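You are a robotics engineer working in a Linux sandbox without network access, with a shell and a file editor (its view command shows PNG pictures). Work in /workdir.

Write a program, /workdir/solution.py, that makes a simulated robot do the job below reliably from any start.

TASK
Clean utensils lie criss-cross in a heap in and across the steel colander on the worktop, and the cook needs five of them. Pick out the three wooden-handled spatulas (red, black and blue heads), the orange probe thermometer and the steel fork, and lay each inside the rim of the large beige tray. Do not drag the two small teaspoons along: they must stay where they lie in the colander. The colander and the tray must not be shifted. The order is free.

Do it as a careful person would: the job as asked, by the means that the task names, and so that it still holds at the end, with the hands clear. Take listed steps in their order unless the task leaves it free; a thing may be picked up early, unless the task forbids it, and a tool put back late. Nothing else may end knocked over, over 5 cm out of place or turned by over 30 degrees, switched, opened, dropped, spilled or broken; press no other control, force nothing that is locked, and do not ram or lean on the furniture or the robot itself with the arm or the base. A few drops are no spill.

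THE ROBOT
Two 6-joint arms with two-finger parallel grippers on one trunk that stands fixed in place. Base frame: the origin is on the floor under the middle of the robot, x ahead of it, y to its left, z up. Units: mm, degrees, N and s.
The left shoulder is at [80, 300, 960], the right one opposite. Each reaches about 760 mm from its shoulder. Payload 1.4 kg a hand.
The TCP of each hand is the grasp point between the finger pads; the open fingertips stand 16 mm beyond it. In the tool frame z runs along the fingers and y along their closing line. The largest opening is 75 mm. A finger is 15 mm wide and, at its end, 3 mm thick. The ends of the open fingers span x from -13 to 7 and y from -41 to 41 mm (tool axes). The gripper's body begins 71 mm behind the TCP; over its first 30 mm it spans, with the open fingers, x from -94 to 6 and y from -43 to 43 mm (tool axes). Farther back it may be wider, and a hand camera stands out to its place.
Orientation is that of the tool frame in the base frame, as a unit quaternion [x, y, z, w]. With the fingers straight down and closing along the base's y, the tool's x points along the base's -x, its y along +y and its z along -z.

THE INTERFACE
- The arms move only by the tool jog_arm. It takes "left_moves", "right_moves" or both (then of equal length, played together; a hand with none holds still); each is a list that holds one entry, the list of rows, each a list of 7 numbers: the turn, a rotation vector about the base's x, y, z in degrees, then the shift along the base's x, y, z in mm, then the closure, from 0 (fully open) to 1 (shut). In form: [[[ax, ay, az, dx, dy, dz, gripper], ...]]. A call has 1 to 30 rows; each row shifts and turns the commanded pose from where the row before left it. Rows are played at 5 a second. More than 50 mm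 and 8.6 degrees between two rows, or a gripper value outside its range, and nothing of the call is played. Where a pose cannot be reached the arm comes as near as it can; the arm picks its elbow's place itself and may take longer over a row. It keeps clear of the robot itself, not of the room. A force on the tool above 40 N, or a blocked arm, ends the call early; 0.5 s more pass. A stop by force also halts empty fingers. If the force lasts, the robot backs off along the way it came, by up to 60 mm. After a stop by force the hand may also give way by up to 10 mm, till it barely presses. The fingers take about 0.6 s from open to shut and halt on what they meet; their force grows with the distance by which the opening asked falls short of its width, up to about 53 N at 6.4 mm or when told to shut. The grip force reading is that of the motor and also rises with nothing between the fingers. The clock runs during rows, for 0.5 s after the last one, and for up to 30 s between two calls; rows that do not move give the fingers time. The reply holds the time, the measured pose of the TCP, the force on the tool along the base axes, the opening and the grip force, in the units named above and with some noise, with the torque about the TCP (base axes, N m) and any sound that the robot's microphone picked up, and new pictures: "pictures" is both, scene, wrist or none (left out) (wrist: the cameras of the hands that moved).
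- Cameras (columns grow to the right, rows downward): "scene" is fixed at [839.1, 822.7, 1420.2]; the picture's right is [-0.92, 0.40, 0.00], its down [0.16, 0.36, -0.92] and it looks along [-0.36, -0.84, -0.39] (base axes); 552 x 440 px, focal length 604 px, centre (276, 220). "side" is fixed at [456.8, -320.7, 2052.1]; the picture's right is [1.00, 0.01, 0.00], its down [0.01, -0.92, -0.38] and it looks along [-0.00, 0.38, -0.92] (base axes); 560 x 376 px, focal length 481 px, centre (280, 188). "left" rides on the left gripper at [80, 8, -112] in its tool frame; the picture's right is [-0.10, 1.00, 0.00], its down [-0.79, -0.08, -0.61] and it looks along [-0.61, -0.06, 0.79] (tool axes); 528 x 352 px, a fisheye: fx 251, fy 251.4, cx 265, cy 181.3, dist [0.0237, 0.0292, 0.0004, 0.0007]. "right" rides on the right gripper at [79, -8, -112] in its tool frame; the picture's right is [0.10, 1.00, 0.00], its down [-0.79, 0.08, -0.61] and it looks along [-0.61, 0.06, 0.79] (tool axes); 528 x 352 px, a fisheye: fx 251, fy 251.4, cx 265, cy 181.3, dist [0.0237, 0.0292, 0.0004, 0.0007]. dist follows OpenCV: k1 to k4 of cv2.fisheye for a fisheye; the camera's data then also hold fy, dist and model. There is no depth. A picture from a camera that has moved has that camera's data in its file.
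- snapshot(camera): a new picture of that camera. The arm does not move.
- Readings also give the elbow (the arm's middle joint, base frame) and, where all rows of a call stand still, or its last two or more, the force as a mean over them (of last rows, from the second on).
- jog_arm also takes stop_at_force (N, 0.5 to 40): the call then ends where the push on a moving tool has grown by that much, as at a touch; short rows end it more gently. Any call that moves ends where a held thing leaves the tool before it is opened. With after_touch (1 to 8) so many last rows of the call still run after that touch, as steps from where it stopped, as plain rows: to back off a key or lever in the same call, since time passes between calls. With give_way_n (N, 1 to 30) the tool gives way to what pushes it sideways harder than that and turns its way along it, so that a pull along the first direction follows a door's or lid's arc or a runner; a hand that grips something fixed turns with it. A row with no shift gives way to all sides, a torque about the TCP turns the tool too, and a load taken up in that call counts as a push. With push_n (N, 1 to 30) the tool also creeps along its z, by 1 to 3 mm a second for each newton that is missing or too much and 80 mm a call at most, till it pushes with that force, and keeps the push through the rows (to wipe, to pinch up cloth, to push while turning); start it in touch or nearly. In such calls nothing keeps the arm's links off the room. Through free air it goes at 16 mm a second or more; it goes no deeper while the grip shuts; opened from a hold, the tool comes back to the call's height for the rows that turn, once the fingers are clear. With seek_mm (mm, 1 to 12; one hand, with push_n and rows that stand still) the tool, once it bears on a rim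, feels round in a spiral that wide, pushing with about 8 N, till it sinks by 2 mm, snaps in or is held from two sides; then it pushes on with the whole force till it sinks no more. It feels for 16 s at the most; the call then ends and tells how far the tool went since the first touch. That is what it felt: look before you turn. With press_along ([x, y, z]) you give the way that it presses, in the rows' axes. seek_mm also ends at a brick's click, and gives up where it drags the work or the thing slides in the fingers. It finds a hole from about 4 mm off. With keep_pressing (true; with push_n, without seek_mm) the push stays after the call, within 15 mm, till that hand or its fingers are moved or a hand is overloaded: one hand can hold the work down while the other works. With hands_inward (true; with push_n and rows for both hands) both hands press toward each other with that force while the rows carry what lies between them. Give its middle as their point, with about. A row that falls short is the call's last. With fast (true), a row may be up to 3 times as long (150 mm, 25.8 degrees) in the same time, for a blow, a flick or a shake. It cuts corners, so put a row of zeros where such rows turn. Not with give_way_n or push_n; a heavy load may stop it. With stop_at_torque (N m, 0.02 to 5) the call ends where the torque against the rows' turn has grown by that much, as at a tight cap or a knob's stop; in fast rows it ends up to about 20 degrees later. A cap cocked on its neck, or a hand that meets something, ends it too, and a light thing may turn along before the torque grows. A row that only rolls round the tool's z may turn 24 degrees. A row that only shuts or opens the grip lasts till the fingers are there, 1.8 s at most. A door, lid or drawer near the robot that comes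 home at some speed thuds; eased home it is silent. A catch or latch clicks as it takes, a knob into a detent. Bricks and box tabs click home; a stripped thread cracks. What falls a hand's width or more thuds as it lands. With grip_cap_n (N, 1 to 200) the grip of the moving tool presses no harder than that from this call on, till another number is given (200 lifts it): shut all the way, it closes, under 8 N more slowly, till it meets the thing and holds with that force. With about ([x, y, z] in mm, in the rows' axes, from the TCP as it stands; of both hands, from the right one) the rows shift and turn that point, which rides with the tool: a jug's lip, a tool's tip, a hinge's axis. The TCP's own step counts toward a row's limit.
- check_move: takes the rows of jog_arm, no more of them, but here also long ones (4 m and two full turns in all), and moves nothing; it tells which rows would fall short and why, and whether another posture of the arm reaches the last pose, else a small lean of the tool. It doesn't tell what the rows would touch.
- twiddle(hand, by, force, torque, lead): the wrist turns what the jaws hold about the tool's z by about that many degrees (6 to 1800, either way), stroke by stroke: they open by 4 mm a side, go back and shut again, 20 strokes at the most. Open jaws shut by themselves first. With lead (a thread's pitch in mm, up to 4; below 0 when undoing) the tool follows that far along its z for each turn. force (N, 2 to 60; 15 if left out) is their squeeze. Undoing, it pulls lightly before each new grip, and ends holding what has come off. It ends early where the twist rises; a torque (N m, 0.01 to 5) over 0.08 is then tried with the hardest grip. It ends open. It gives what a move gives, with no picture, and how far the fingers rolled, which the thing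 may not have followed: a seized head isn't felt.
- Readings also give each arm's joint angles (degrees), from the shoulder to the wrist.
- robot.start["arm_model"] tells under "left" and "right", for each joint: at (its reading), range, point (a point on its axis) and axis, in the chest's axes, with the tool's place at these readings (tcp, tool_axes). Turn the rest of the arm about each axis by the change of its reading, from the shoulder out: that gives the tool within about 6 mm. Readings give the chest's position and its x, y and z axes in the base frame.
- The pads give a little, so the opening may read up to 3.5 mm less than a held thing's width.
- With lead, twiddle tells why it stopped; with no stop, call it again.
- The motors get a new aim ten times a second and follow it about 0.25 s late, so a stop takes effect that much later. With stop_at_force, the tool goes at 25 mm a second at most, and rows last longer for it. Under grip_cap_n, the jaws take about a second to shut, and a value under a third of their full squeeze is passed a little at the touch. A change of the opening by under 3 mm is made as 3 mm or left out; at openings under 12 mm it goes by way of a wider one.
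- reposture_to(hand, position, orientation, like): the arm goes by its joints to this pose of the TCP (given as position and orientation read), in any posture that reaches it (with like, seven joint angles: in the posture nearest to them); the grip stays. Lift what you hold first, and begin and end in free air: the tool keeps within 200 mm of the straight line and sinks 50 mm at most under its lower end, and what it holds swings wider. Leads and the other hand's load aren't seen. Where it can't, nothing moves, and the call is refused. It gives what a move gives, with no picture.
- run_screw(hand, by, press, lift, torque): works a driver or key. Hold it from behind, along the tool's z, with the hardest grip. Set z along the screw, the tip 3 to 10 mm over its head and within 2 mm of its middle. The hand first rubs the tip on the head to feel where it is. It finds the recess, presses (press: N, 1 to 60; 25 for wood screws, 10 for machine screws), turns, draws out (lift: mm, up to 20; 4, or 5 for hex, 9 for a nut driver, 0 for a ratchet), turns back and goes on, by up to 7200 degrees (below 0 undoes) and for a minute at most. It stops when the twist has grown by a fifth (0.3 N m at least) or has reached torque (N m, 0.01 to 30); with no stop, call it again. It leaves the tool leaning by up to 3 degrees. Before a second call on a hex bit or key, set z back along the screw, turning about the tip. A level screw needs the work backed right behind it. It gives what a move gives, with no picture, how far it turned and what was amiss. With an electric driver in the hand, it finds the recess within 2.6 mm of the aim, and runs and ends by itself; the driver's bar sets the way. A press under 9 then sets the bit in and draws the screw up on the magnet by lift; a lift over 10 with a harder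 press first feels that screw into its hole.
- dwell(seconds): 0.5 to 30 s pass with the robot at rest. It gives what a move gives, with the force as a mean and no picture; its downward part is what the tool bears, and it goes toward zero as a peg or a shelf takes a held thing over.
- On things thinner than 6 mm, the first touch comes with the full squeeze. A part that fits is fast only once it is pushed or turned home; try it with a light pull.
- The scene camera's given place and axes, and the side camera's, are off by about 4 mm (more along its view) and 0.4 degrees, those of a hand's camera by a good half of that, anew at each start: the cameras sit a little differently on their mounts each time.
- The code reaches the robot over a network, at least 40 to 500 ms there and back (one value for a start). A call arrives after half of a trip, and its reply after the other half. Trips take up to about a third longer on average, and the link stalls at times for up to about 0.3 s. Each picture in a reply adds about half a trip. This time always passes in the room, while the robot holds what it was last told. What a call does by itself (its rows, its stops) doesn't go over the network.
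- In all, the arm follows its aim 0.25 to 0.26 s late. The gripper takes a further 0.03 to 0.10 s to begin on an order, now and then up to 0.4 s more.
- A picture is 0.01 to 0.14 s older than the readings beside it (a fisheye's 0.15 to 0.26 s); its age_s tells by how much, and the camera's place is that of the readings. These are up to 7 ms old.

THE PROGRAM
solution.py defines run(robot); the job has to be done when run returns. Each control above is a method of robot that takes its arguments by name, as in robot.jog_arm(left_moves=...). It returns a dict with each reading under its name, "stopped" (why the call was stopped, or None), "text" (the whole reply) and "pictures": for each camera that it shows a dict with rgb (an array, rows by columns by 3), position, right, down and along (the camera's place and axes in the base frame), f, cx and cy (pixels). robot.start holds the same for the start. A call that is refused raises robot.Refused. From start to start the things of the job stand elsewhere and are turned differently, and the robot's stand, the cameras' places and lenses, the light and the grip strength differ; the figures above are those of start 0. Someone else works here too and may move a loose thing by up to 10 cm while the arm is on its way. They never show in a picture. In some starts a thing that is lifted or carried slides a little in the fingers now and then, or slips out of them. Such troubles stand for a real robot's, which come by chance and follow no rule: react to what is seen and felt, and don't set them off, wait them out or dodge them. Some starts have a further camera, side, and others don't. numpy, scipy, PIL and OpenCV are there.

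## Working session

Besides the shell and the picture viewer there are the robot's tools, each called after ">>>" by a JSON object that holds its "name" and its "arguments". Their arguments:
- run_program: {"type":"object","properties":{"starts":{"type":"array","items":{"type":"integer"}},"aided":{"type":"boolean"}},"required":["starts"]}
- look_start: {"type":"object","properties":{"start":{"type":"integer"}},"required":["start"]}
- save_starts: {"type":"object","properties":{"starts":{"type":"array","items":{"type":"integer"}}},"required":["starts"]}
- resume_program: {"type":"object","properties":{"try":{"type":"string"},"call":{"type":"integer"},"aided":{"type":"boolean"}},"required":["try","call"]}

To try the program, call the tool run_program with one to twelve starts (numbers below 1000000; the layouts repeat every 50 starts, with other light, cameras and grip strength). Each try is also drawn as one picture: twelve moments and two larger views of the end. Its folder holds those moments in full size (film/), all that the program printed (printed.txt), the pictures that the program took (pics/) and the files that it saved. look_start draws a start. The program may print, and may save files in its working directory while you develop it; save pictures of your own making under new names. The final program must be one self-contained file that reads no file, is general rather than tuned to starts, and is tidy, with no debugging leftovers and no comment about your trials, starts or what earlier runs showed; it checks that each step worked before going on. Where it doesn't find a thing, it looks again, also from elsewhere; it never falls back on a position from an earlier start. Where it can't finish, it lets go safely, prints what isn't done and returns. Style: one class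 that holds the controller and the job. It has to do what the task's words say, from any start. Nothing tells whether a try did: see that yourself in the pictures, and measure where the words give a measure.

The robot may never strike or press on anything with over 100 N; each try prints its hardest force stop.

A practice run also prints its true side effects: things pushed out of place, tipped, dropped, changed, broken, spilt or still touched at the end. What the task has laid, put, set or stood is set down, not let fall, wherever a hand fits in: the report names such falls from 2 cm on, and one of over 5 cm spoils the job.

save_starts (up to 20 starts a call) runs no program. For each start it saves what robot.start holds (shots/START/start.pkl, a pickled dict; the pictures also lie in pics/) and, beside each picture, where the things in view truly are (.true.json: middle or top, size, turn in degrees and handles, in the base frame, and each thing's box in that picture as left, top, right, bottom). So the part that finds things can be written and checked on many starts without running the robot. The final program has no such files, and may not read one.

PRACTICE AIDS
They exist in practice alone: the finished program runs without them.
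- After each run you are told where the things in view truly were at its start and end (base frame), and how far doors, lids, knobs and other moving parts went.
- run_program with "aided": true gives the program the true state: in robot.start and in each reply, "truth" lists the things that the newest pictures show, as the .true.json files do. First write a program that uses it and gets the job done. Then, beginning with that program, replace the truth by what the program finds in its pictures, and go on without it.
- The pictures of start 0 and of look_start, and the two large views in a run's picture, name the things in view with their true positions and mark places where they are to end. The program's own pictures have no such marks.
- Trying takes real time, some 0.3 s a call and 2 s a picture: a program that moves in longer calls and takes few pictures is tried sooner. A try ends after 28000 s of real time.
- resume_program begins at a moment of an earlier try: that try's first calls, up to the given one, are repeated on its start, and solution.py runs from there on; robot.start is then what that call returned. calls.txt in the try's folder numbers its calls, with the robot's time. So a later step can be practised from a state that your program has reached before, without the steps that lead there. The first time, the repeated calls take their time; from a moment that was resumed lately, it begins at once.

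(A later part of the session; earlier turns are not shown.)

View /workdir/dev/v.png

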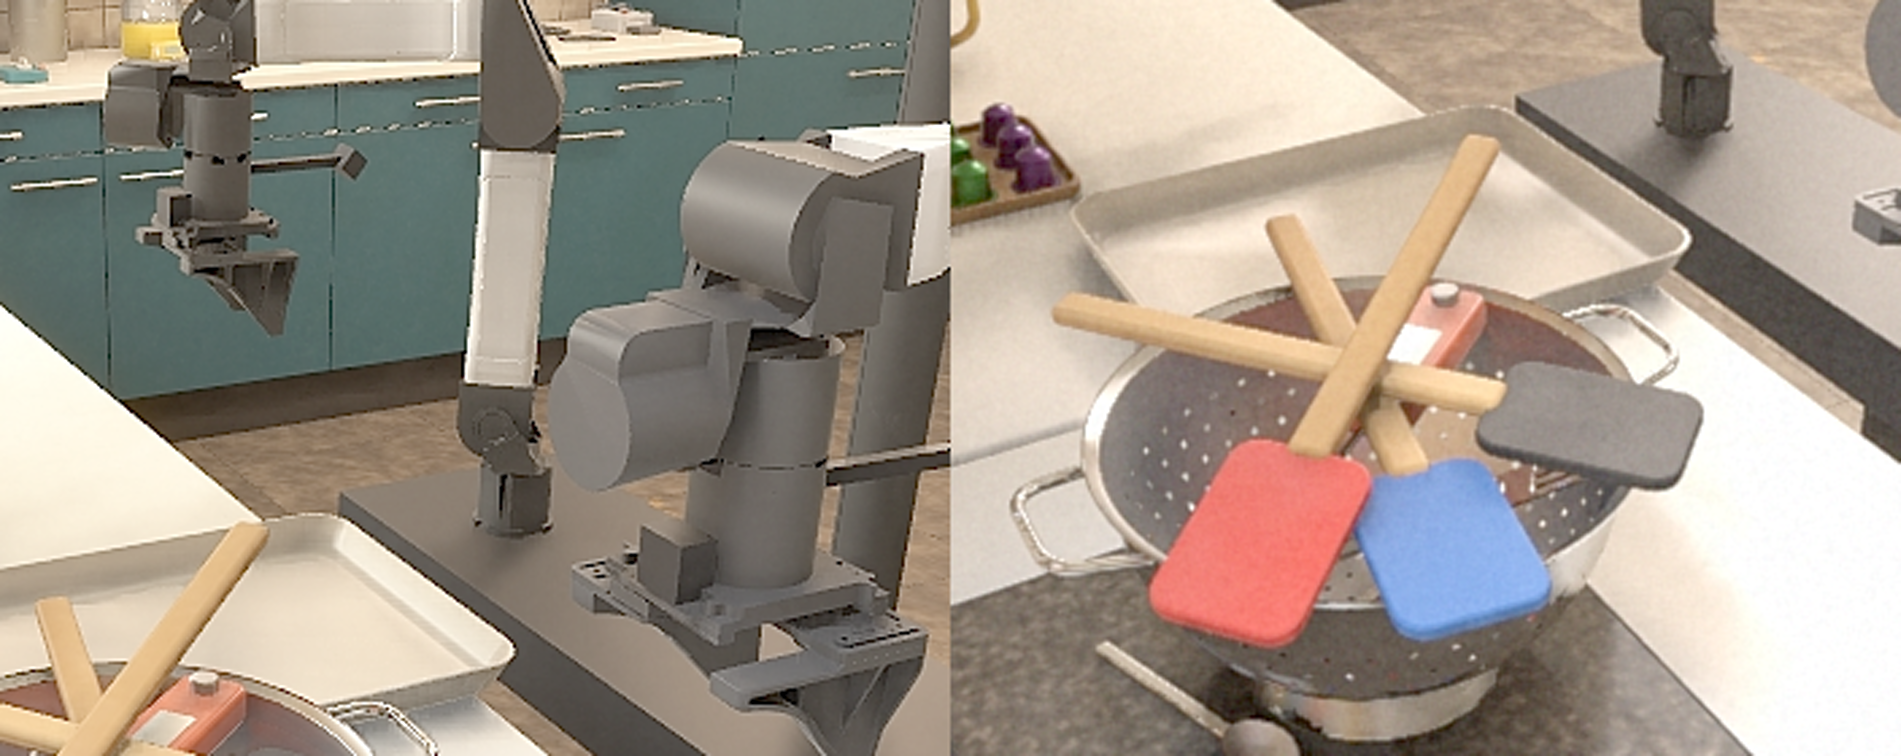

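```bash
cd /workdir && cat > dev/kin.py <<'E'
import numpy as np
from scipy.spatial.transform import Rotation as Rot
def unit(v):
    v=np.asarray(v,float); return v/np.linalg.norm(v,axis=-1,keepdims=True)
def fk_model(m,q,chest=np.array([0,0,960.])):
    R=np.eye(3); t=np.zeros(3); pts=[]
    for i in range(7):
        a=np.array(m['axis'][i]); p=np.array(m['point'][i])
        pts.append(R@p+t+chest)
        if np.linalg.norm(a)<.5: continue
        Ri=Rot.from_rotvec(unit(a)*np.radians(q[i]-m['at'][i])).as_matrix()
        t=R@(p-Ri@p)+t; R=R@Ri
    return R@np.array(m['tcp'])+t+chest, R@np.array(m['tool_axes']).T, np.array(pts)
E
python3 - <<'E'
import sys; sys.path.insert(0,'/workdir/dev')
from kin import *
import pickle
np.set_printoptions(precision=2,suppress=True,linewidth=150)
for s in (0,3,19,22):
  st=pickle.load(open(f'/workdir/shots/{s}/start.pkl','rb'))
  for h in ('left','right'):
    m=st['arm_model'][h]
    p,R,pts=fk_model(m,[0,0,0,90,90,90,0],np.zeros(3))
    print(s,h,np.array(m['at']),p,R.ravel()); 
    if s==0: print(pts)
st=pickle.load(open(f'/workdir/shots/0/start.pkl','rb'))
for h in ('left','right'):
  m=st['arm_model'][h]
  for j in range(7):
    q=np.array([0,0,0,90,90,90,0.]); q[j]+=10
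    p,R,pts=fk_model(m,q,np.zeros(3)); print(h,j,p,R[:,2],R[:,0])
E
```

```text
0 left [-0.06  4.74  0.   87.39 87.54 90.07 -0.3 ] [281.04 300.01  83.7 ] [-1.  0. -0.  0.  1.  0.  0.  0. -1.]
[[ 60.   300.   -40.9 ]
 [ 80.   299.98   0.  ]
 [ 80.   299.98   0.  ]
 [ 79.98 299.96 264.  ]
 [325.03 300.   323.95]
 [364.5  299.96 249.92]
 [325.   299.95 214.65]]
0 right [-36.22   1.48   0.    90.87  88.12  89.92 -35.9 ] [ 280.96 -300.06   83.72] [-1.  0. -0.  0.  1. -0.  0. -0. -1.]
[[  60.   -300.    -40.9 ]
 [  79.96 -300.01    0.  ]
 [  79.96 -300.01    0.  ]
 [  80.02 -299.92  263.99]
 [ 325.02 -300.05  323.99]
 [ 364.56 -300.05  250.01]
 [ 325.   -300.03  214.68]]
3 left [  0.19   7.64   0.   117.91  54.49  89.62  -0.31] [281.09 299.98  83.74] [-1. -0.  0. -0.  1. -0. -0. -0. -1.]
3 right [-15.45   7.3    0.   119.09  53.45  89.67 -16.06] [ 281.01 -300.     83.69] [-1.  0. -0.  0.  1. -0. -0. -0. -1.]
19 left [ 0.21 52.17  0.   50.82 76.62 90.32 -0.36] [281.05 300.01  83.67] [-1.  0.  0.  0.  1.  0. -0.  0. -1.]
19 right [  0.14 -21.04   0.   111.    61.41  89.71  -0.25] [ 281.01 -300.05   83.75] [-1.  0.  0.  0.  1. -0. -0. -0. -1.]
22 left [-36.21   1.13   0.    90.6   85.96  90.46 -36.49] [280.92 299.95  83.69] [-1.  0. -0.  0.  1. -0. -0. -0. -1.]
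22 right [-36.18   1.37   0.    90.78  87.64  90.5  -35.84] [ 281.   -299.97   83.7 ] [-1. -0.  0.  0.  1. -0. -0. -0. -1.]
left 0 [277.68 261.63  83.7 ] [-0.  0. -1.] [-0.98  0.17  0.  ]
left 1 [292.52 300.01  47.52] [-0.17  0.   -0.98] [-0.98  0.    0.17]
left 2 [281.04 300.01  83.7 ] [-0.  0. -1.] [-1.  0.  0.]
left 3 [246.68 300.01  51.53] [-0.17  0.   -0.98] [-0.98  0.    0.17]
left 4 [239.99 300.01  94.99] [-0.17  0.   -0.98] [-0.98  0.    0.17]
left 5 [281.04 328.87  86.23] [-0.    0.17 -0.98] [-1.  0.  0.]
left 6 [281.7  292.38  83.7 ] [-0.  0. -1.] [-0.98 -0.17  0.  ]
right 0 [ 277.61 -261.69   83.72] [-0. -0. -1.] [-0.98 -0.17  0.  ]
right 1 [ 292.44 -300.06   47.55] [-0.17 -0.   -0.98] [-0.98  0.    0.17]
right 2 [ 280.96 -300.06   83.72] [-0. -0. -1.] [-1.  0.  0.]
right 3 [ 246.6  -300.06   51.57] [-0.17 -0.   -0.98] [-0.98  0.    0.17]
right 4 [ 239.91 -300.06   95.02] [-0.17 -0.   -0.98] [-0.98  0.    0.17]
right 5 [ 280.96 -328.94   86.25] [-0.   -0.17 -0.98] [-1.  0.  0.]
right 6 [ 281.62 -292.42   83.72] [-0. -0. -1.] [-0.98  0.17  0.  ]
```

```bash
cd /workdir && cat > dev/base.py <<'E'
import pickle, time
import numpy as np
import cv2
from scipy.spatial.transform import Rotation as Rot

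SIDE = {'left': 1.0, 'right': -1.0}
UPPER, FORE, FORE_BEND, WRIST = 264.0, 252.2, np.radians(13.76), 74.0
TOOL = np.array([44.0, 0.0, 166.3])
LIMITS = np.array([[-148, 173], [-88, 118], [2, 175], [-88, 88], [2, 178], [-118, 118]], float)

def unit(v):
    v = np.asarray(v, float)
    return v / np.maximum(np.linalg.norm(v, axis=-1, keepdims=True), 1e-9)

def fk(hand, q):
    s = SIDE[hand]
    q = np.radians(np.asarray(q, float))
    az = -s * q[..., 0]
    out = np.stack([np.cos(az), np.sin(az), 0 * az], -1)
    lat = np.stack([-np.sin(az), np.cos(az), 0 * az], -1)
    up = np.array([0, 0, 1.0])
    def pitched(a):
        return np.cos(a)[..., None] * out - np.sin(a)[..., None] * up
    sh = np.array([60, 300 * s, 960.0]) + 20 * out
    el = sh + UPPER * pitched(q[..., 1] - np.pi / 2)
    a = q[..., 1] + q[..., 2] - np.pi / 2
    w4 = el + FORE * pitched(a - FORE_BEND)
    d = pitched(a + q[..., 3])
    n = pitched(a + q[..., 3] + np.pi / 2)
    w5 = w4 + WRIST * d
    b = (s * (q[..., 4] - np.pi / 2))[..., None]
    z = np.cos(b) * d + np.sin(b) * lat
    y0 = np.cross(z, n)
    r = (-s * q[..., 5])[..., None]
    x = np.cos(r) * n + np.sin(r) * y0
    R = np.stack([x, np.cross(z, x), z], -1)
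    return w5 + R @ TOOL, R, np.stack([sh, el, w4, w5], -2)

def ik(hand, p, R):
    s = SIDE[hand]
    w5 = p - R @ TOOL
    rel = w5 - np.array([60, 300 * s, 960.0])
    az = np.arctan2(rel[..., 1], rel[..., 0])
    out = np.stack([np.cos(az), np.sin(az), 0 * az], -1)
    lat = np.stack([-np.sin(az), np.cos(az), 0 * az], -1)
    z, x = R[..., 2], R[..., 0]
    pitch = np.arctan2(-z[..., 2], (z * out).sum(-1))
    b = np.arcsin(np.clip((z * lat).sum(-1), -1, 1))
    r = np.hypot(rel[..., 0], rel[..., 1]) - 20 - WRIST * np.cos(pitch)
    h = rel[..., 2] + WRIST * np.sin(pitch)
    dist = np.hypot(r, h)
    a1 = np.arccos(np.clip((UPPER**2 + dist**2 - FORE**2) / (2 * UPPER * dist), -1, 1))
    a2 = np.arccos(np.clip((FORE**2 + dist**2 - UPPER**2) / (2 * FORE * dist), -1, 1))
    rise = np.arctan2(h, r)
    q2 = np.pi / 2 - rise - a1
    a = -(rise - a2) + FORE_BEND
    n = -np.sin(pitch)[..., None] * out - np.cos(pitch)[..., None] * np.array([0, 0, 1.0])
    roll = np.arctan2((x * np.cross(z, n)).sum(-1), (x * n).sum(-1))
    q = np.degrees(np.stack([-s * az, q2, a + np.pi / 2 - q2, pitch - a, np.pi / 2 + s * b, -s * roll], -1))
    slack = np.minimum(np.minimum(q - LIMITS[:, 0], LIMITS[:, 1] - q).min(-1), (UPPER + FORE - dist) / 2)
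    return q, slack

def joints(r, hand):
    return np.delete(np.array(r[hand + '_joint angles'], float), 2)

def pose(r, hand):
    return np.array(r[hand + '_position'], float), Rot.from_quat(r[hand + '_orientation']).as_matrix()

def project(cam, P, pos=None, axes=None):
    pos = cam['position'] if pos is None else pos
    axes = np.stack([cam['right'], cam['down'], cam['along']], -1) if axes is None else axes
    c = (np.asarray(P, float) - pos) @ axes
    if cam.get('model') == 'fisheye':
        rr = np.maximum(np.hypot(c[..., 0], c[..., 1]), 1e-9)
        th = np.arctan2(rr, c[..., 2]); k = cam['dist']; t2 = th * th
        sc = th * (1 + t2 * (k[0] + t2 * (k[1] + t2 * (k[2] + t2 * k[3])))) / rr
    else:
        sc = 1 / np.maximum(c[..., 2], 1e-3)
    return np.stack([cam['f'] * sc * c[..., 0] + cam['cx'], cam.get('fy', cam['f']) * sc * c[..., 1] + cam['cy']], -1)

class Probe:
    def __init__(self, robot):
        self.robot = robot; self.last = robot.start; self.log = [('start', None, robot.start)]
        self.cmd = {h: pose(self.last, h) for h in SIDE}
        self.grip = {h: 0.0 for h in SIDE}
    def jog(self, hand, poses, tag='', pictures='none', **kw):
        rows = []
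        p0, R0 = self.cmd[hand]
        for p, R in poses:
            rows.append([*np.degrees(Rot.from_matrix(R @ R0.T).as_rotvec()), *(p - p0), self.grip[hand]])
            p0, R0 = p, R
        for i in range(0, len(rows), 30):
            a = {hand + '_moves': [[[float(v) for v in r] for r in rows[i:i + 30]]]}
            if i + 30 >= len(rows) and pictures != 'none': a['pictures'] = pictures
            self.last = self.robot.jog_arm(**a, **kw)
        self.cmd[hand] = (p0, R0)
        p, R = pose(self.last, hand)
        self.log.append((tag, (hand, p0, R0), self.last))
        print(tag, 't', self.last['time'], 'err', np.round(p - p0, 1), np.round(np.degrees(Rot.from_matrix(R @ R0.T).as_rotvec()), 1), 'F', self.last[hand + '_contact_force'], self.last['stopped'],
              'fk', np.round(fk(hand, joints(self.last, hand))[0] - p, 1))
    def line(self, hand, p, R=None, step=35, **kw):
        p0, R0 = self.cmd[hand]; R = R0 if R is None else R; p = np.array(p, float)
        rv = Rot.from_matrix(R @ R0.T).as_rotvec()
        n = int(max(np.linalg.norm(p - p0) / step, np.degrees(np.linalg.norm(rv)) / 7, 0)) + 1
        self.jog(hand, [(p0 + (p - p0) * t, Rot.from_rotvec(rv * t).as_matrix() @ R0) for t in np.linspace(0, 1, n + 1)[1:]], **kw)
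    def to_q(self, hand, q, **kw):
        q0 = ik(hand, *self.cmd[hand])[0]; q = np.array(q, float)
        for n in range(1, 200):
            P, R, _ = fk(hand, np.linspace(q0, q, n + 1))
            if np.linalg.norm(np.diff(P, axis=0), axis=1).max() < 40 and np.degrees(Rot.from_matrix(R[1:] @ R[:-1].transpose(0, 2, 1)).magnitude().max()) < 8: break
        self.jog(hand, list(zip(P[1:], R[1:])), **kw)
    def snap(self, cam, tag=''):
        r = self.robot.snapshot(camera=cam); self.log.append((tag, None, r)); return r
    def save(self):
        pickle.dump(self.log, open('log.pkl', 'wb'))
E
python3 - <<'E'
import sys; sys.path.insert(0,'/workdir/dev')
from base import *
import kin
np.set_printoptions(precision=1,suppress=True,linewidth=150)
st=pickle.load(open('/workdir/shots/0/start.pkl','rb'))
rng=np.random.default_rng(0)
for h in SIDE:
  for i in range(3):
    q=np.array([0,30,70,20,90,0])+rng.uniform(-40,40,6)
    p,R,_=fk(h,q); p2,R2,_=kin.fk_model(st['arm_model'][h],np.insert(q,2,0))
    print(p-p2,np.abs(R-R2).max().round(4),ik(h,p,R)[0]-q)
# view poses of the heap for the left hand, start 0
CP=np.array([80,8,-112.]);CA=np.stack([[-0.10,1,0],[-0.79,-0.08,-0.61],[-0.61,-0.06,0.79]],-1)
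q=rng.uniform([-40,-30,30,-80,20,-110],[50,90,150,84,160,110],(2000000,6))
p,R,J=fk('left',q); cp=p+R@CP; ca=R@CA
T=np.array([643,260,1040.]); c=np.einsum('nij,ni->nj',ca,T-cp); d=np.linalg.norm(c,axis=1)
ax=np.degrees(np.arctan2(c[:,0],c[:,2])); ay=np.degrees(np.arctan2(c[:,1],c[:,2]))
ok=(p[:,2]>1160)&(cp[:,2]>1160)&(J[:,3,2]>1200)&(abs(ax)<15)&(ay<-8)&(ay>-22)&(d<330)&(ik('left',p,R)[1]>4)
el=np.degrees(np.arcsin((cp[:,2]-T[2])/d)); az=np.degrees(np.arctan2(cp[:,1]-T[1],cp[:,0]-T[0]))%360
for lo in range(90,300,30):
    m=np.nonzero(ok&(az>lo)&(az<lo+30))[0]
    if len(m):
        i=m[np.argmax(el[m]-0.1*d[m])]; print(lo,len(m),'el',el[i].round(),'d',d[i].round(),list(q[i].round()),p[i])
E
```

```text
[-0.1  0.   0. ] 0.0001 [-0.  0.  0. -0.  0.  0.]
[-0.1  0.1  0. ] 0.0001 [ 0.  0. -0.  0.  0.  0.]
[0. 0. 0.] 0.0001 [-0.  0.  0.  0.  0.  0.]
[-0.   0.1  0.1] 0.0001 [ 0. -0.  0. -0.  0. -0.]
[0.  0.1 0. ] 0.0001 [-0.  0.  0.  0.  0. -0.]
[-0.   0.1  0.1] 0.0001 [-0. -0. -0.  0.  0.  0.]
90 2 el 41.0 d 311.0 [np.float64(-10.0), np.float64(30.0), np.float64(35.0), np.float64(74.0), np.float64(64.0), np.float64(-106.0)] [ 573.6  354.  1175.1]
120 21 el 58.0 d 279.0 [np.float64(12.0), np.float64(25.0), np.float64(45.0), np.float64(67.0), np.float64(100.0), np.float64(-99.0)] [ 567.8  267.1 1169.8]
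150 44 el 61.0 d 270.0 [np.float64(14.0), np.float64(33.0), np.float64(34.0), np.float64(68.0), np.float64(103.0), np.float64(-93.0)] [ 588.7  248.  1176.5]
180 41 el 56.0 d 282.0 [np.float64(25.0), np.float64(38.0), np.float64(35.0), np.float64(69.0), np.float64(135.0), np.float64(-83.0)] [ 570.8  228.7 1167. ]
210 5 el 49.0 d 329.0 [np.float64(35.0), np.float64(30.0), np.float64(55.0), np.float64(79.0), np.float64(152.0), np.float64(-98.0)] [ 505.1  190.6 1165.4]<stdin>:19: RuntimeWarning: invalid value encountered in arcsin
```

```bash
cd /workdir && cat dev/base.py > solution.py && cat >> solution.py <<'E'

def run(robot):
    import os; print(os.getcwd(), os.listdir('.'))
    b = Probe(robot)
    b.to_q('left', [0, -5, 60, 70, 90, 0], tag='up', pictures='both')
    for i, q in enumerate([[4, 15, 50, 70, 90, 0], [14, 33, 34, 68, 103, -93], [12, 25, 45, 67, 100, -99], [-10, 30, 35, 74, 64, -106], [4, 15, 50, 70, 90, 0],[-10, 30, 35, 70, 64, 95], [25, 38, 35, 69, 135, -83], [35, 30, 55, 79, 152, -98]]):
        b.to_q('left', q, tag='view%d' % i, pictures='none')
        b.jog('left', [b.cmd['left']] * 2, tag='still', pictures='both')
    b.to_q('left', [20, 0, 70, 70, 90, 0], tag='back')
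    b.to_q('left', [40, 20, 70, 84, 90, 40], tag='show', pictures='both')
    b.to_q('right', [-20, -10, 110, 70, 90, 0], tag='r')
    b.to_q('right', [-20, 0, 100, 70, 90, 80], tag='r', pictures='both')
    for roll in (40, 85, -5, -50, -95):
        b.to_q('left', [40, 20, 70, 84, 90, roll], tag='show', pictures='none')
        b.snap('right'); b.snap('scene')
    b.save()
E
python3 - <<'E'
import sys; sys.path.insert(0,'/workdir/dev')
from base import *
np.set_printoptions(precision=2,suppress=True,linewidth=150)
CP=np.array([80,8,-112.]);CA=np.stack([[-0.10,1,0],[-0.79,-0.08,-0.61],[-0.61,-0.06,0.79]],-1)
for h,q in [('left',[0,-5,60,70,90,0]),('left',[4,15,50,70,90,0]),('left',[-10, 30, 35, 70, 64, 95]),('left',[20,0,70,70,90,0]),('left',[40,20,70,84,90,40]),('right',[-20,-10,110,70,90,0]),('right',[-20,0,100,70,90,80]),('right',[-20,0,100,70,90,-80])]:
    p,R,J=fk(h,q); print(h,q,p,'cam',p+R@CP,R@CA[:,2])
E
```

```text
left [0, -5, 60, 70, 90, 0] [ 394.85  300.   1238.77] cam [ 257.22  308.   1237.47] [ 1.   -0.06  0.05]
left [4, 15, 50, 70, 90, 0] [ 482.76  270.44 1171.87] cam [ 347.88  287.89 1194.49] [ 0.98 -0.13 -0.13]
left [-10, 30, 35, 70, 64, 95] [ 567.77  275.5  1204.8 ] cam [ 476.46  235.89 1300.2 ] [ 0.65  0.32 -0.69]
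left [20, 0, 70, 70, 90, 0] [ 389.29  180.15 1151.79] cam [ 266.79  233.25 1186.16] [ 0.9  -0.39 -0.21]
left [40, 20, 70, 84, 90, 40] [ 307.52   55.38 1025.56] cam [ 218.83   70.67 1130.  ] [ 0.67 -0.11 -0.73]
right [-20, -10, 110, 70, 90, 0] [ 270.69 -376.68  992.24] cam [ 181.12 -335.57 1088.64] [ 0.67 -0.31 -0.67]
right [-20, 0, 100, 70, 90, 80] [ 362.23 -363.89 1002.56] cam [ 365.82 -279.88 1111.82] [-0.04 -0.64 -0.77]
right [-20, 0, 100, 70, 90, -80] [ 332.59 -445.33 1002.56] cam [ 267.7  -504.07 1109.08] [ 0.48  0.45 -0.75]
```

```bash
cd /workdir && python3 - <<'E'
import sys; sys.path.insert(0,'/workdir/dev')
from base import *
np.set_printoptions(precision=1,suppress=True,linewidth=150)
CP=np.array([79,-8,-112.]);CA=np.stack([[0.10,1,0],[-0.79,0.08,-0.61],[-0.61,0.06,0.79]],-1)
rng=np.random.default_rng(0)
q=rng.uniform([-40,-30,30,-80,20,-110],[70,90,150,84,160,110],(2000000,6))
p,R,J=fk('right',q); cp=p+R@CP; ca=R@CA
T=np.array([330,40,1090.]); c=np.einsum('nij,ni->nj',ca,T-cp); d=np.linalg.norm(c,axis=1)
ax=np.degrees(np.arctan2(c[:,0],c[:,2])); ay=np.degrees(np.arctan2(c[:,1],c[:,2]))
ok=(p[:,2]>1000)&(cp[:,2]>1050)&(cp[:,2]<1130)&(abs(ax)<10)&(ay<-10)&(ay>-22)&(d<300)&(p[:,1]<-130)&(J[:,3,1]<-200)
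for i in np.nonzero(ok)[0][:12]: print(q[i].round(),p[i],cp[i],d[i].round())
E
```

```text
(no output)
```

```bash
cd /workdir && python3 - <<'E'
import sys; sys.path.insert(0,'/workdir/dev')
from base import *
np.set_printoptions(precision=1,suppress=True,linewidth=150)
CP=np.array([79,-8,-112.]);CA=np.stack([[0.10,1,0],[-0.79,0.08,-0.61],[-0.61,0.06,0.79]],-1)
rng=np.random.default_rng(0)
q=rng.uniform([-40,-50,30,-80,20,-110],[70,90,150,84,160,110],(2000000,6))
p,R,J=fk('right',q); cp=p+R@CP; ca=R@CA
T=np.array([330,40,1090.]); c=np.einsum('nij,ni->nj',ca,T-cp); d=np.linalg.norm(c,axis=1)
ax=np.degrees(np.arctan2(c[:,0],c[:,2])); ay=np.degrees(np.arctan2(c[:,1],c[:,2]))
ok=(p[:,2]>1000)&(cp[:,2]>1000)&(cp[:,2]<1180)&(abs(ax)<15)&(ay<-5)&(ay>-22)&(d<320)&(p[:,1]<-100)&(J[:,3,1]<-150)
for i in np.nonzero(ok)[0][:12]: print(q[i].round(),p[i],cp[i],d[i].round())
E
```

```text
[  9. -38. 142. -13.  22. -92.] [ 318.9 -117.9 1165.6] [ 371.6 -244.2 1175.7] 299.0
[ 15. -28. 118.  34.  42. -72.] [ 336.2 -125.4 1114.5] [ 348.3 -262.1 1110.5] 303.0
[  9. -20. 112.  54.  27. -94.] [ 321.1 -129.2 1107.3] [ 363.5 -259.6 1099.2] 301.0
[  9. -24. 123.  29.  27. -69.] [ 335.8 -124.4 1098.1] [ 358.6 -257.  1070.7] 299.0
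[ 14. -16. 105.  50.  38.  -1.] [ 296.7 -109.6 1115.1] [ 221.1 -224.1 1110.8] 286.0
[  3.   2.  94.  81.  20. -51.] [ 310.9 -142.2 1094. ] [ 275.3 -272.3 1068. ] 317.0
[ 51. -50. 140.   8.  94. -78.] [ 287.2 -100.8 1149.6] [ 270.4 -236.9 1156.4] 291.0
[  7. -38. 129.  24.  34.   5.] [ 273.2 -132.6 1113.6] [ 195.9 -236.5 1068.1] 308.0
[ 23. -38. 130.  32.  43. -28.] [ 246.9 -100.4 1075.5] [ 224.4 -232.3 1044.7] 295.0
[ 13. -34. 119.  42.  45.   0.] [ 264.3 -133.1 1112.7] [ 179.  -239.  1093.5] 317.0
[  7. -34. 146.   8.  23.  93.] [ 246.2 -105.4 1094.7] [ 152.7 -189.5 1149.7] 296.0
[ 43. -44. 124.  25.  87. -58.] [ 297.3 -122.  1163. ] [ 265.1 -255.4 1158.1] 310.0
```

```bash
cd /workdir && sed -i "s/\[-20, -10, 110, 70, 90, 0\]/[-10, -20, 105, 50, 70, 0]/; s/\[-20, 0, 100, 70, 90, 80\]/[14, -16, 105, 50, 38, 0]/" solution.py && tail -18 solution.py
```

```text
    def save(self):
        pickle.dump(self.log, open('log.pkl', 'wb'))

def run(robot):
    import os; print(os.getcwd(), os.listdir('.'))
    b = Probe(robot)
    b.to_q('left', [0, -5, 60, 70, 90, 0], tag='up', pictures='both')
    for i, q in enumerate([[4, 15, 50, 70, 90, 0], [14, 33, 34, 68, 103, -93], [12, 25, 45, 67, 100, -99], [-10, 30, 35, 74, 64, -106], [4, 15, 50, 70, 90, 0],[-10, 30, 35, 70, 64, 95], [25, 38, 35, 69, 135, -83], [35, 30, 55, 79, 152, -98]]):
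        b.to_q('left', q, tag='view%d' % i, pictures='none')
        b.jog('left', [b.cmd['left']] * 2, tag='still', pictures='both')
    b.to_q('left', [20, 0, 70, 70, 90, 0], tag='back')
    b.to_q('left', [40, 20, 70, 84, 90, 40], tag='show', pictures='both')
    b.to_q('right', [-10, -20, 105, 50, 70, 0], tag='r')
    b.to_q('right', [14, -16, 105, 50, 38, 0], tag='r', pictures='both')
    for roll in (40, 85, -5, -50, -95):
        b.to_q('left', [40, 20, 70, 84, 90, roll], tag='show', pictures='none')
        b.snap('right'); b.snap('scene')
    b.save()
```

>>> {"name": "run_program", "arguments": {"starts": [0], "aided": true}}

```text
start 0: the program ran to its end; ended at 53 s after 36 calls; force stops 0; side effects: none; picture: runs/004_start0/film.png
truly, at the start (base frame, mm): silicone spatula middle [641.0, 259.0, 1085.0], turned 40.0 degrees; serving tray middle [455.0, -88.0, 924.0], turned 0.0 degrees; turner middle [646.0, 257.0, 1072.0], turned 130.0 degrees; dough scraper middle [642.0, 255.0, 1063.0], turned 80.0 degrees; probe thermometer middle [645.0, 261.0, 1048.0], turned 40.0 degrees; fork middle [623.0, 273.0, 996.0], turned 142.0 degrees; washing machine program dial middle [381.0, 252.0, 776.0], turned to -0.0 degrees (shut 0.0, open 315.0); thermometer button middle [573.0, 201.0, 1059.0], slid to -0.0 (shut 0.0, open 4.0); dishwasher program dial middle [323.0, -325.0, 777.0], turned to 0.0 degrees (shut 0.0, open 240.0); dishwasher start button middle [332.0, -604.0, 771.0], slid to -0.0 (shut 0.0, open 2.0); washing machine soap drawer middle [472.0, 430.0, 770.0], slid to 0.0 (shut 0.0, open 200.0); colander middle [643.0, 260.0, 988.0], turned 0.0 degrees; dishwasher power button middle [332.0, -266.0, 771.0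], slid to -0.0 (shut 0.0, open 2.0); teaspoon middle [645.0, 261.0, 953.0], turned 20.0 degrees; granite board middle [683.0, 328.0, 918.0], turned 0.0 degrees; coffee capsule middle [624.0, -396.0, 929.0], turned 0.0 degrees
truly, at the end (base frame, mm): silicone spatula middle [641.0, 261.0, 1084.0], turned 38.0 degrees; serving tray middle [455.0, -88.0, 924.0], turned 0.0 degrees; turner middle [646.0, 257.0, 1072.0], turned 130.0 degrees; dough scraper middle [642.0, 255.0, 1063.0], turned 80.0 degrees; probe thermometer middle [645.0, 261.0, 1048.0], turned 40.0 degrees; fork middle [623.0, 273.0, 996.0], turned 142.0 degrees; thermometer button middle [573.0, 201.0, 1059.0], slid to -0.0 (shut 0.0, open 4.0); colander middle [643.0, 260.0, 988.0], turned 0.0 degrees; teaspoon middle [645.0, 261.0, 953.0], turned 20.0 degrees; granite board middle [683.0, 328.0, 918.0], turned 0.0 degrees; teaspoon middle [733.0, 260.0, 930.0], turned 110.0 degrees; dishwasher program dial middle [323.0, -325.0, 777.0], turned to 0.0 degrees (shut 0.0, open 240.0); coffee capsule middle [624.0, -304.0, 929.0], turned 0.0 degrees
truly, parts that move: washing machine program dial turns from 0 (shut) to 315 (open) degrees: -0 at the start, -0 to -0 on the way, -0 at the end; thermometer button slides from 0 (shut) to 4 (open) mm: -0 at the start, -0 to -0 on the way, -0 at the end; dishwasher program dial turns from 0 (shut) to 240 (open) degrees: 0 at the start, 0 to 0 on the way, 0 at the end; dishwasher start button slides from 0 (shut) to 2 (open) mm: -0 at the start, -0 to -0 on the way, -0 at the end; washing machine soap drawer slides from 0 (shut) to 200 (open) mm: 0 at the start, 0 to 0 on the way, 0 at the end; dishwasher power button slides from 0 (shut) to 2 (open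) mm: -0 at the start, -0 to -0 on the way, -0 at the end; kitchen spray trigger turns from 0 (shut) to 22 (open) degrees: -0 at the start, -0 to -0 on the way, -0 at the end
_start0 ['.link', 'solution.py', 'printed.txt', 'pics']
up t 2.0 err [-0.3  2.3 -7.9] [-0.1  1.   0.1] F [-0.7, -0.9, -1.8] None fk [-0.1  0.3  0.3]
view0 t 3.3 err [-4.4  3.9 -1.9] [-0.  -0.2  0.1] F [-6.7, 0.4, -7.6] None fk [-0.3 -0.3 -0.2]
still t 4.3 err [-4.5  3.8 -1.9] [ 0.  -0.2  0.3] F [-2.8, 1.1, -2.9] None fk [-0.2 -0.2 -0.2]
view1 t 7.6 err [-0.1  0.6  4. ] [-0.5 -0.4  0.4] F [-8.2, 3.1, -7.6] None fk [ 0.2  0.3 -0.6]
still t 8.6 err [-0.2  0.6  4.1] [-0.5 -0.4  0.4] F [-5.6, 2.0, -4.2] None fk [-0.1  0.4  0.2]
view2 t 9.5 err [ 0.9 -5.1 -4.8] [ 0.1  0.8 -0.1] F [8.2, -2.3, 7.3] None fk [ 0.2  0.  -0.1]
still t 10.5 err [ 0.9 -5.  -5. ] [ 0.   0.9 -0.1] F [5.9, -3.0, 5.3] None fk [-0.1 -0.  -0.1]
view3 t 11.8 err [-0.3 -4.4  3.5] [ 0.1 -0.1  0.4] F [-10.8, -2.9, -9.2] None fk [-0.3  0.2 -0.1]
still t 12.8 err [-0.6 -3.3  4.9] [-0.  -0.2  0.6] F [-6.0, -1.5, -5.3] None fk [ 0.   0.  -0.8]
view4 t 16.1 err [ 1.4 -0.  -3.3] [-0.   0.7 -0.4] F [5.6, 0.8, 6.3] None fk [-0.1  0.4 -0.5]
still t 17.1 err [ 1.4 -0.  -3.4] [-0.   0.7 -0.4] F [3.8, 1.1, 4.4] None fk [-0.1  0.5 -0.4]
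view5 t 20.6 err [-0.1 -0.9  2.5] [ 0.6 -0.5 -0.4] F [-8.2, -2.5, -7.3] None fk [ 0.1  0.5 -0.5]
still t 21.6 err [-0.1 -0.8  2.6] [ 0.6 -0.6 -0.4] F [-2.8, -1.1, -3.2] None fk [ 0.   0.3 -0.6]
view6 t 27.7 err [-0.9  0.6  2.5] [-0.8 -0.5  0.4] F [-2.7, 1.3, -0.3] None fk [-0.1 -0.3 -0.5]
still t 28.6 err [-0.9  0.5  2.5] [-0.8 -0.5  0.4] F [-0.7, 1.1, -0.3] None fk [-0.1 -0.2 -0.5]
view7 t 30.6 err [ 2.5 -0.6 -6.8] [-0.4  0.5  0.2] F [0.8, 0.0, -1.2] None fk [ 0.1  0.2 -0.3]
still t 31.6 err [ 2.5 -0.6 -6.7] [-0.4  0.5  0.2] F [2.6, -2.9, 0.8] None fk [-0.1  0.4  0.3]
back t 35.9 err [ 0.5 -0.8 -1.5] [ 0.4  0.4 -0.5] F [4.2, -3.3, 6.3] None fk [0.  0.3 0.1]
show t 37.7 err [3.2 1.7 5.6] [-0.4 -0.8 -0.3] F [1.8, -0.3, 2.1] None fk [-0.1 -0.1  0.2]
r t 39.8 err [ 1.  -3.2 -0.4] [-0.3  0.4 -0.2] F [2.2, -2.2, 3.9] None fk [-0.1 -0.2  0.2]
r t 41.8 err [ 0.8 -3.7  0.7] [-0.5 -0.3 -0.3] F [-0.9, -0.9, 0.2] None fk [-0.   0.  -0.3]
show t 42.7 err [2.9 1.6 5.4] [-0.5 -0.8 -0.5] F [-1.6, 1.7, -1.0] None fk [-0.   0.2 -0.2]
show t 45.0 err [2.1 2.7 2.9] [-0.  -0.1  0.1] F [-5.6, 5.1, -3.7] None fk [-0.1 -0.1 -0.4]
show t 48.2 err [1.3 1.  1.8] [-0.2 -0.   0.5] F [-2.4, 1.1, 0.1] None fk [ 0.2  0.2 -0.2]
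show t 50.3 err [1.  1.  1.9] [-0.1 -0.2  0.6] F [3.2, -3.1, 3.0] None fk [-0.1  0.1  0.4]
show t 52.5 err [-1.4  1.7  0.7] [0.3 0.3 0.5] F [-4.8, 4.2, -4.7] None fk [ 0.1  0.3 -0.1]
```

```bash
cd /workdir && ls runs/004_start0 runs/004_start0/pics runs/004_start0/film | head -120; cat runs/004_start0/calls.txt | cut -c1-200 | head -10; python3 - <<'E'
import pickle,cv2,numpy as np
L=pickle.load(open('/workdir/runs/004_start0/log.pkl','rb'))
print(L[3][2]['text'][:1500]); print(L[3][2].keys())
ims=[r['pictures']['left']['rgb'][...,::-1] for t,c,r in L if t=='still']
ims.append(L[1][2]['pictures']['left']['rgb'][...,::-1])
cv2.imwrite('/workdir/dev/v.png',np.vstack([np.hstack(ims[i*3:i*3+3]) for i in range(3)]))
E
```

```text
runs/004_start0:
calls.txt
film
film.png
log.pkl
pics
printed.txt
solution.py

runs/004_start0/film:
00_0s.png
01_4s.png
02_9s.png
03_13s.png
04_22s.png
05_28s.png
06_32s.png
07_38s.png
08_43s.png
09_48s.png
10_51s.png
11_53s.png

runs/004_start0/pics:
000_left.json
000_left.png
000_right.json
000_right.png
000_scene.json
000_scene.png
000_side.json
000_side.png
001_left.json
001_left.png
001_scene.json
001_scene.png
003_left.json
003_left.png
003_scene.json
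003_scene.png
005_left.json
005_left.png
005_scene.json
005_scene.png
007_left.json
007_left.png
007_scene.json
007_scene.png
009_left.json
009_left.png
009_scene.json
009_scene.png
011_left.json
011_left.png
011_scene.json
011_scene.png
013_left.json
013_left.png
013_scene.json
013_scene.png
016_left.json
016_left.png
016_scene.json
016_scene.png
018_left.json
018_left.png
018_scene.json
018_scene.png
020_left.json
020_left.png
020_scene.json
020_scene.png
022_right.json
022_right.png
022_scene.json
022_scene.png
024_right.json
024_right.png
025_scene.json
025_scene.png
027_right.json
027_right.png
028_scene.json
028_scene.png
030_right.json
030_right.png
031_scene.json
031_scene.png
033_right.json
033_right.png
034_scene.json
034_scene.png
036_right.json
036_right.png
037_scene.json
037_scene.png
1 2.0 s jog_arm
2 3.3 s jog_arm
3 4.3 s jog_arm
4 7.6 s jog_arm
5 8.6 s jog_arm
6 9.5 s jog_arm
7 10.5 s jog_arm
8 11.8 s jog_arm
9 12.8 s jog_arm
10 16.1 s jog_arm
time: 4.3
left_position: [478.3, 274.2, 1170.0]
left_orientation: [0.03, 0.923, -0.012, 0.384]
left_contact_force: [-2.8, 1.1, -2.9]
left_mean force: [-2.49, 1.1, -2.47]
left_ft_torque: [0.01, 0.02, 0.02]
left_finger_gap: 75.0
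left_gripper_force: 0.2
left_joint angles: [3.5, 12.9, 0.0, 53.5, 68.4, 89.8, -0.2]
left_elbow: [139.0, 295.0, 1217.0]
right_position: [235.7, -460.3, 1033.7]
right_orientation: [0.003, 1.0, 0.003, -0.003]
right_contact_force: [0.4, -0.2, -0.1]
right_mean force: [-0.04, -0.08, -0.02]
right_ft_torque: [0.02, 0.02, 0.0]
right_finger_gap: 75.0
right_gripper_force: 0.1
right_joint angles: [-36.2, 1.5, 0.0, 90.9, 88.1, 89.9, -35.9]
right_elbow: [81.9, -316.0, 1223.9]
left joints allow a turn about the tool's z of: [120.0, -120.0]
chest position: [0.0, 0.0, 959.9]
chest axes: [[1.0, 0.0, 0.0], [0.0, 1.0, 0.0], [0.0, 0.0, 1.0]]
dict_keys(['stopped', 'text', 'time', 'left_position', 'left_orientation', 'left_contact_force', 'left_mean force', 'left_ft_torque', 'left_finger_gap', 'left_gripper_force', 'left_joint angles', 'left_elbow', 'right_position', 'right_orientation', 'right_contact_force', 'right_mean force', 'right_ft_torque', 'right_finger_gap', 'right_gripper_force', 'right_joint angles', 'right_elbow', "left joints allow a turn about the tool's z of", 'chest position', 'chest axes', 'truth', 'pictures'])
```

View /workdir/dev/v.png

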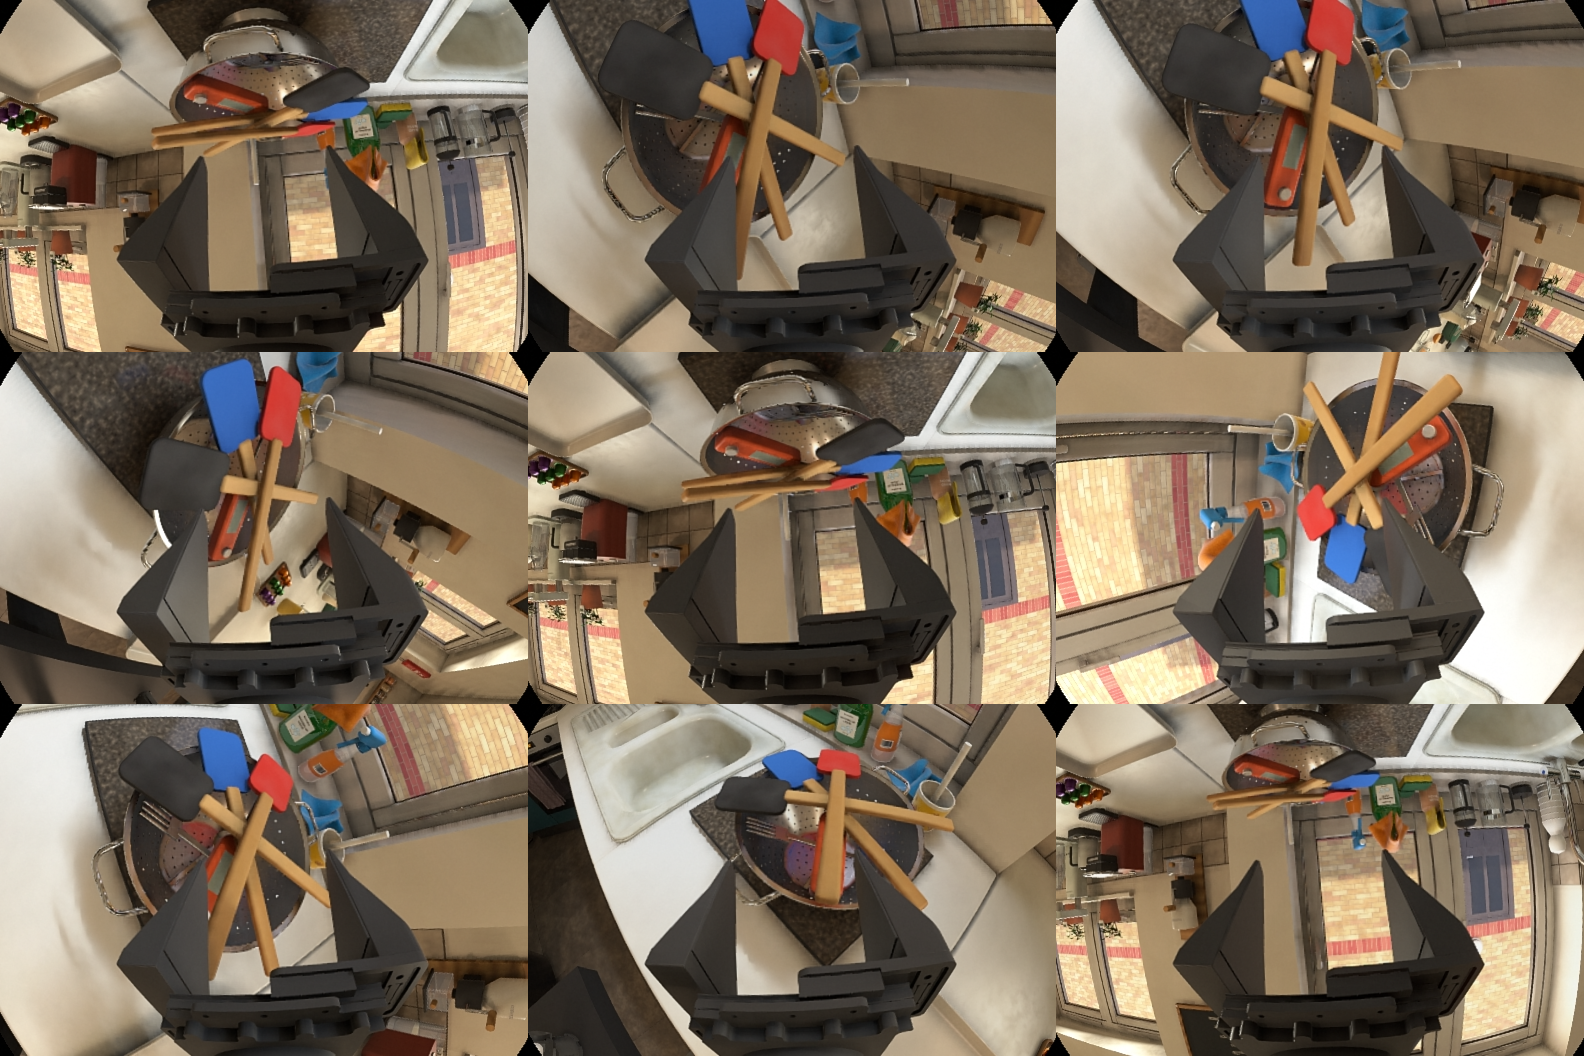

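```bash
cd /workdir && python3 - <<'E'
import pickle,cv2,numpy as np
L=pickle.load(open('/workdir/runs/004_start0/log.pkl','rb'))
g=lambda x,p=0.7:(255*(x/255.)**p).astype(np.uint8)
ims=[r['pictures']['left']['rgb'][...,::-1] for t,c,r in L if t=='still']
cr=[ims[1][0:220,70:320],ims[5][10:230,220:470],ims[6][20:240,90:340],ims[7][20:240,170:420],ims[2][0:220,90:340],ims[0][0:220,140:390]]
cr=[cv2.resize(g(c),None,fx=2.6,fy=2.6,interpolation=cv2.INTER_CUBIC) for c in cr]
cv2.imwrite('/workdir/dev/v.png',np.vstack([np.hstack(cr[:3]),np.hstack(cr[3:])]))
ims=[cv2.imread(f'runs/004_start0/pics/{i:03d}_right.png') for i in (24,27,30,33,36)]
ims=[cv2.resize(g(c,0.5)[0:230,140:400],None,fx=2.4,fy=2.4,interpolation=cv2.INTER_CUBIC) for c in ims]; ims.append(ims[0]*0)
cv2.imwrite('/workdir/dev/v2.png',np.vstack([np.hstack(ims[:3]),np.hstack(ims[3:])]))
E
```

```text
(no output)
```

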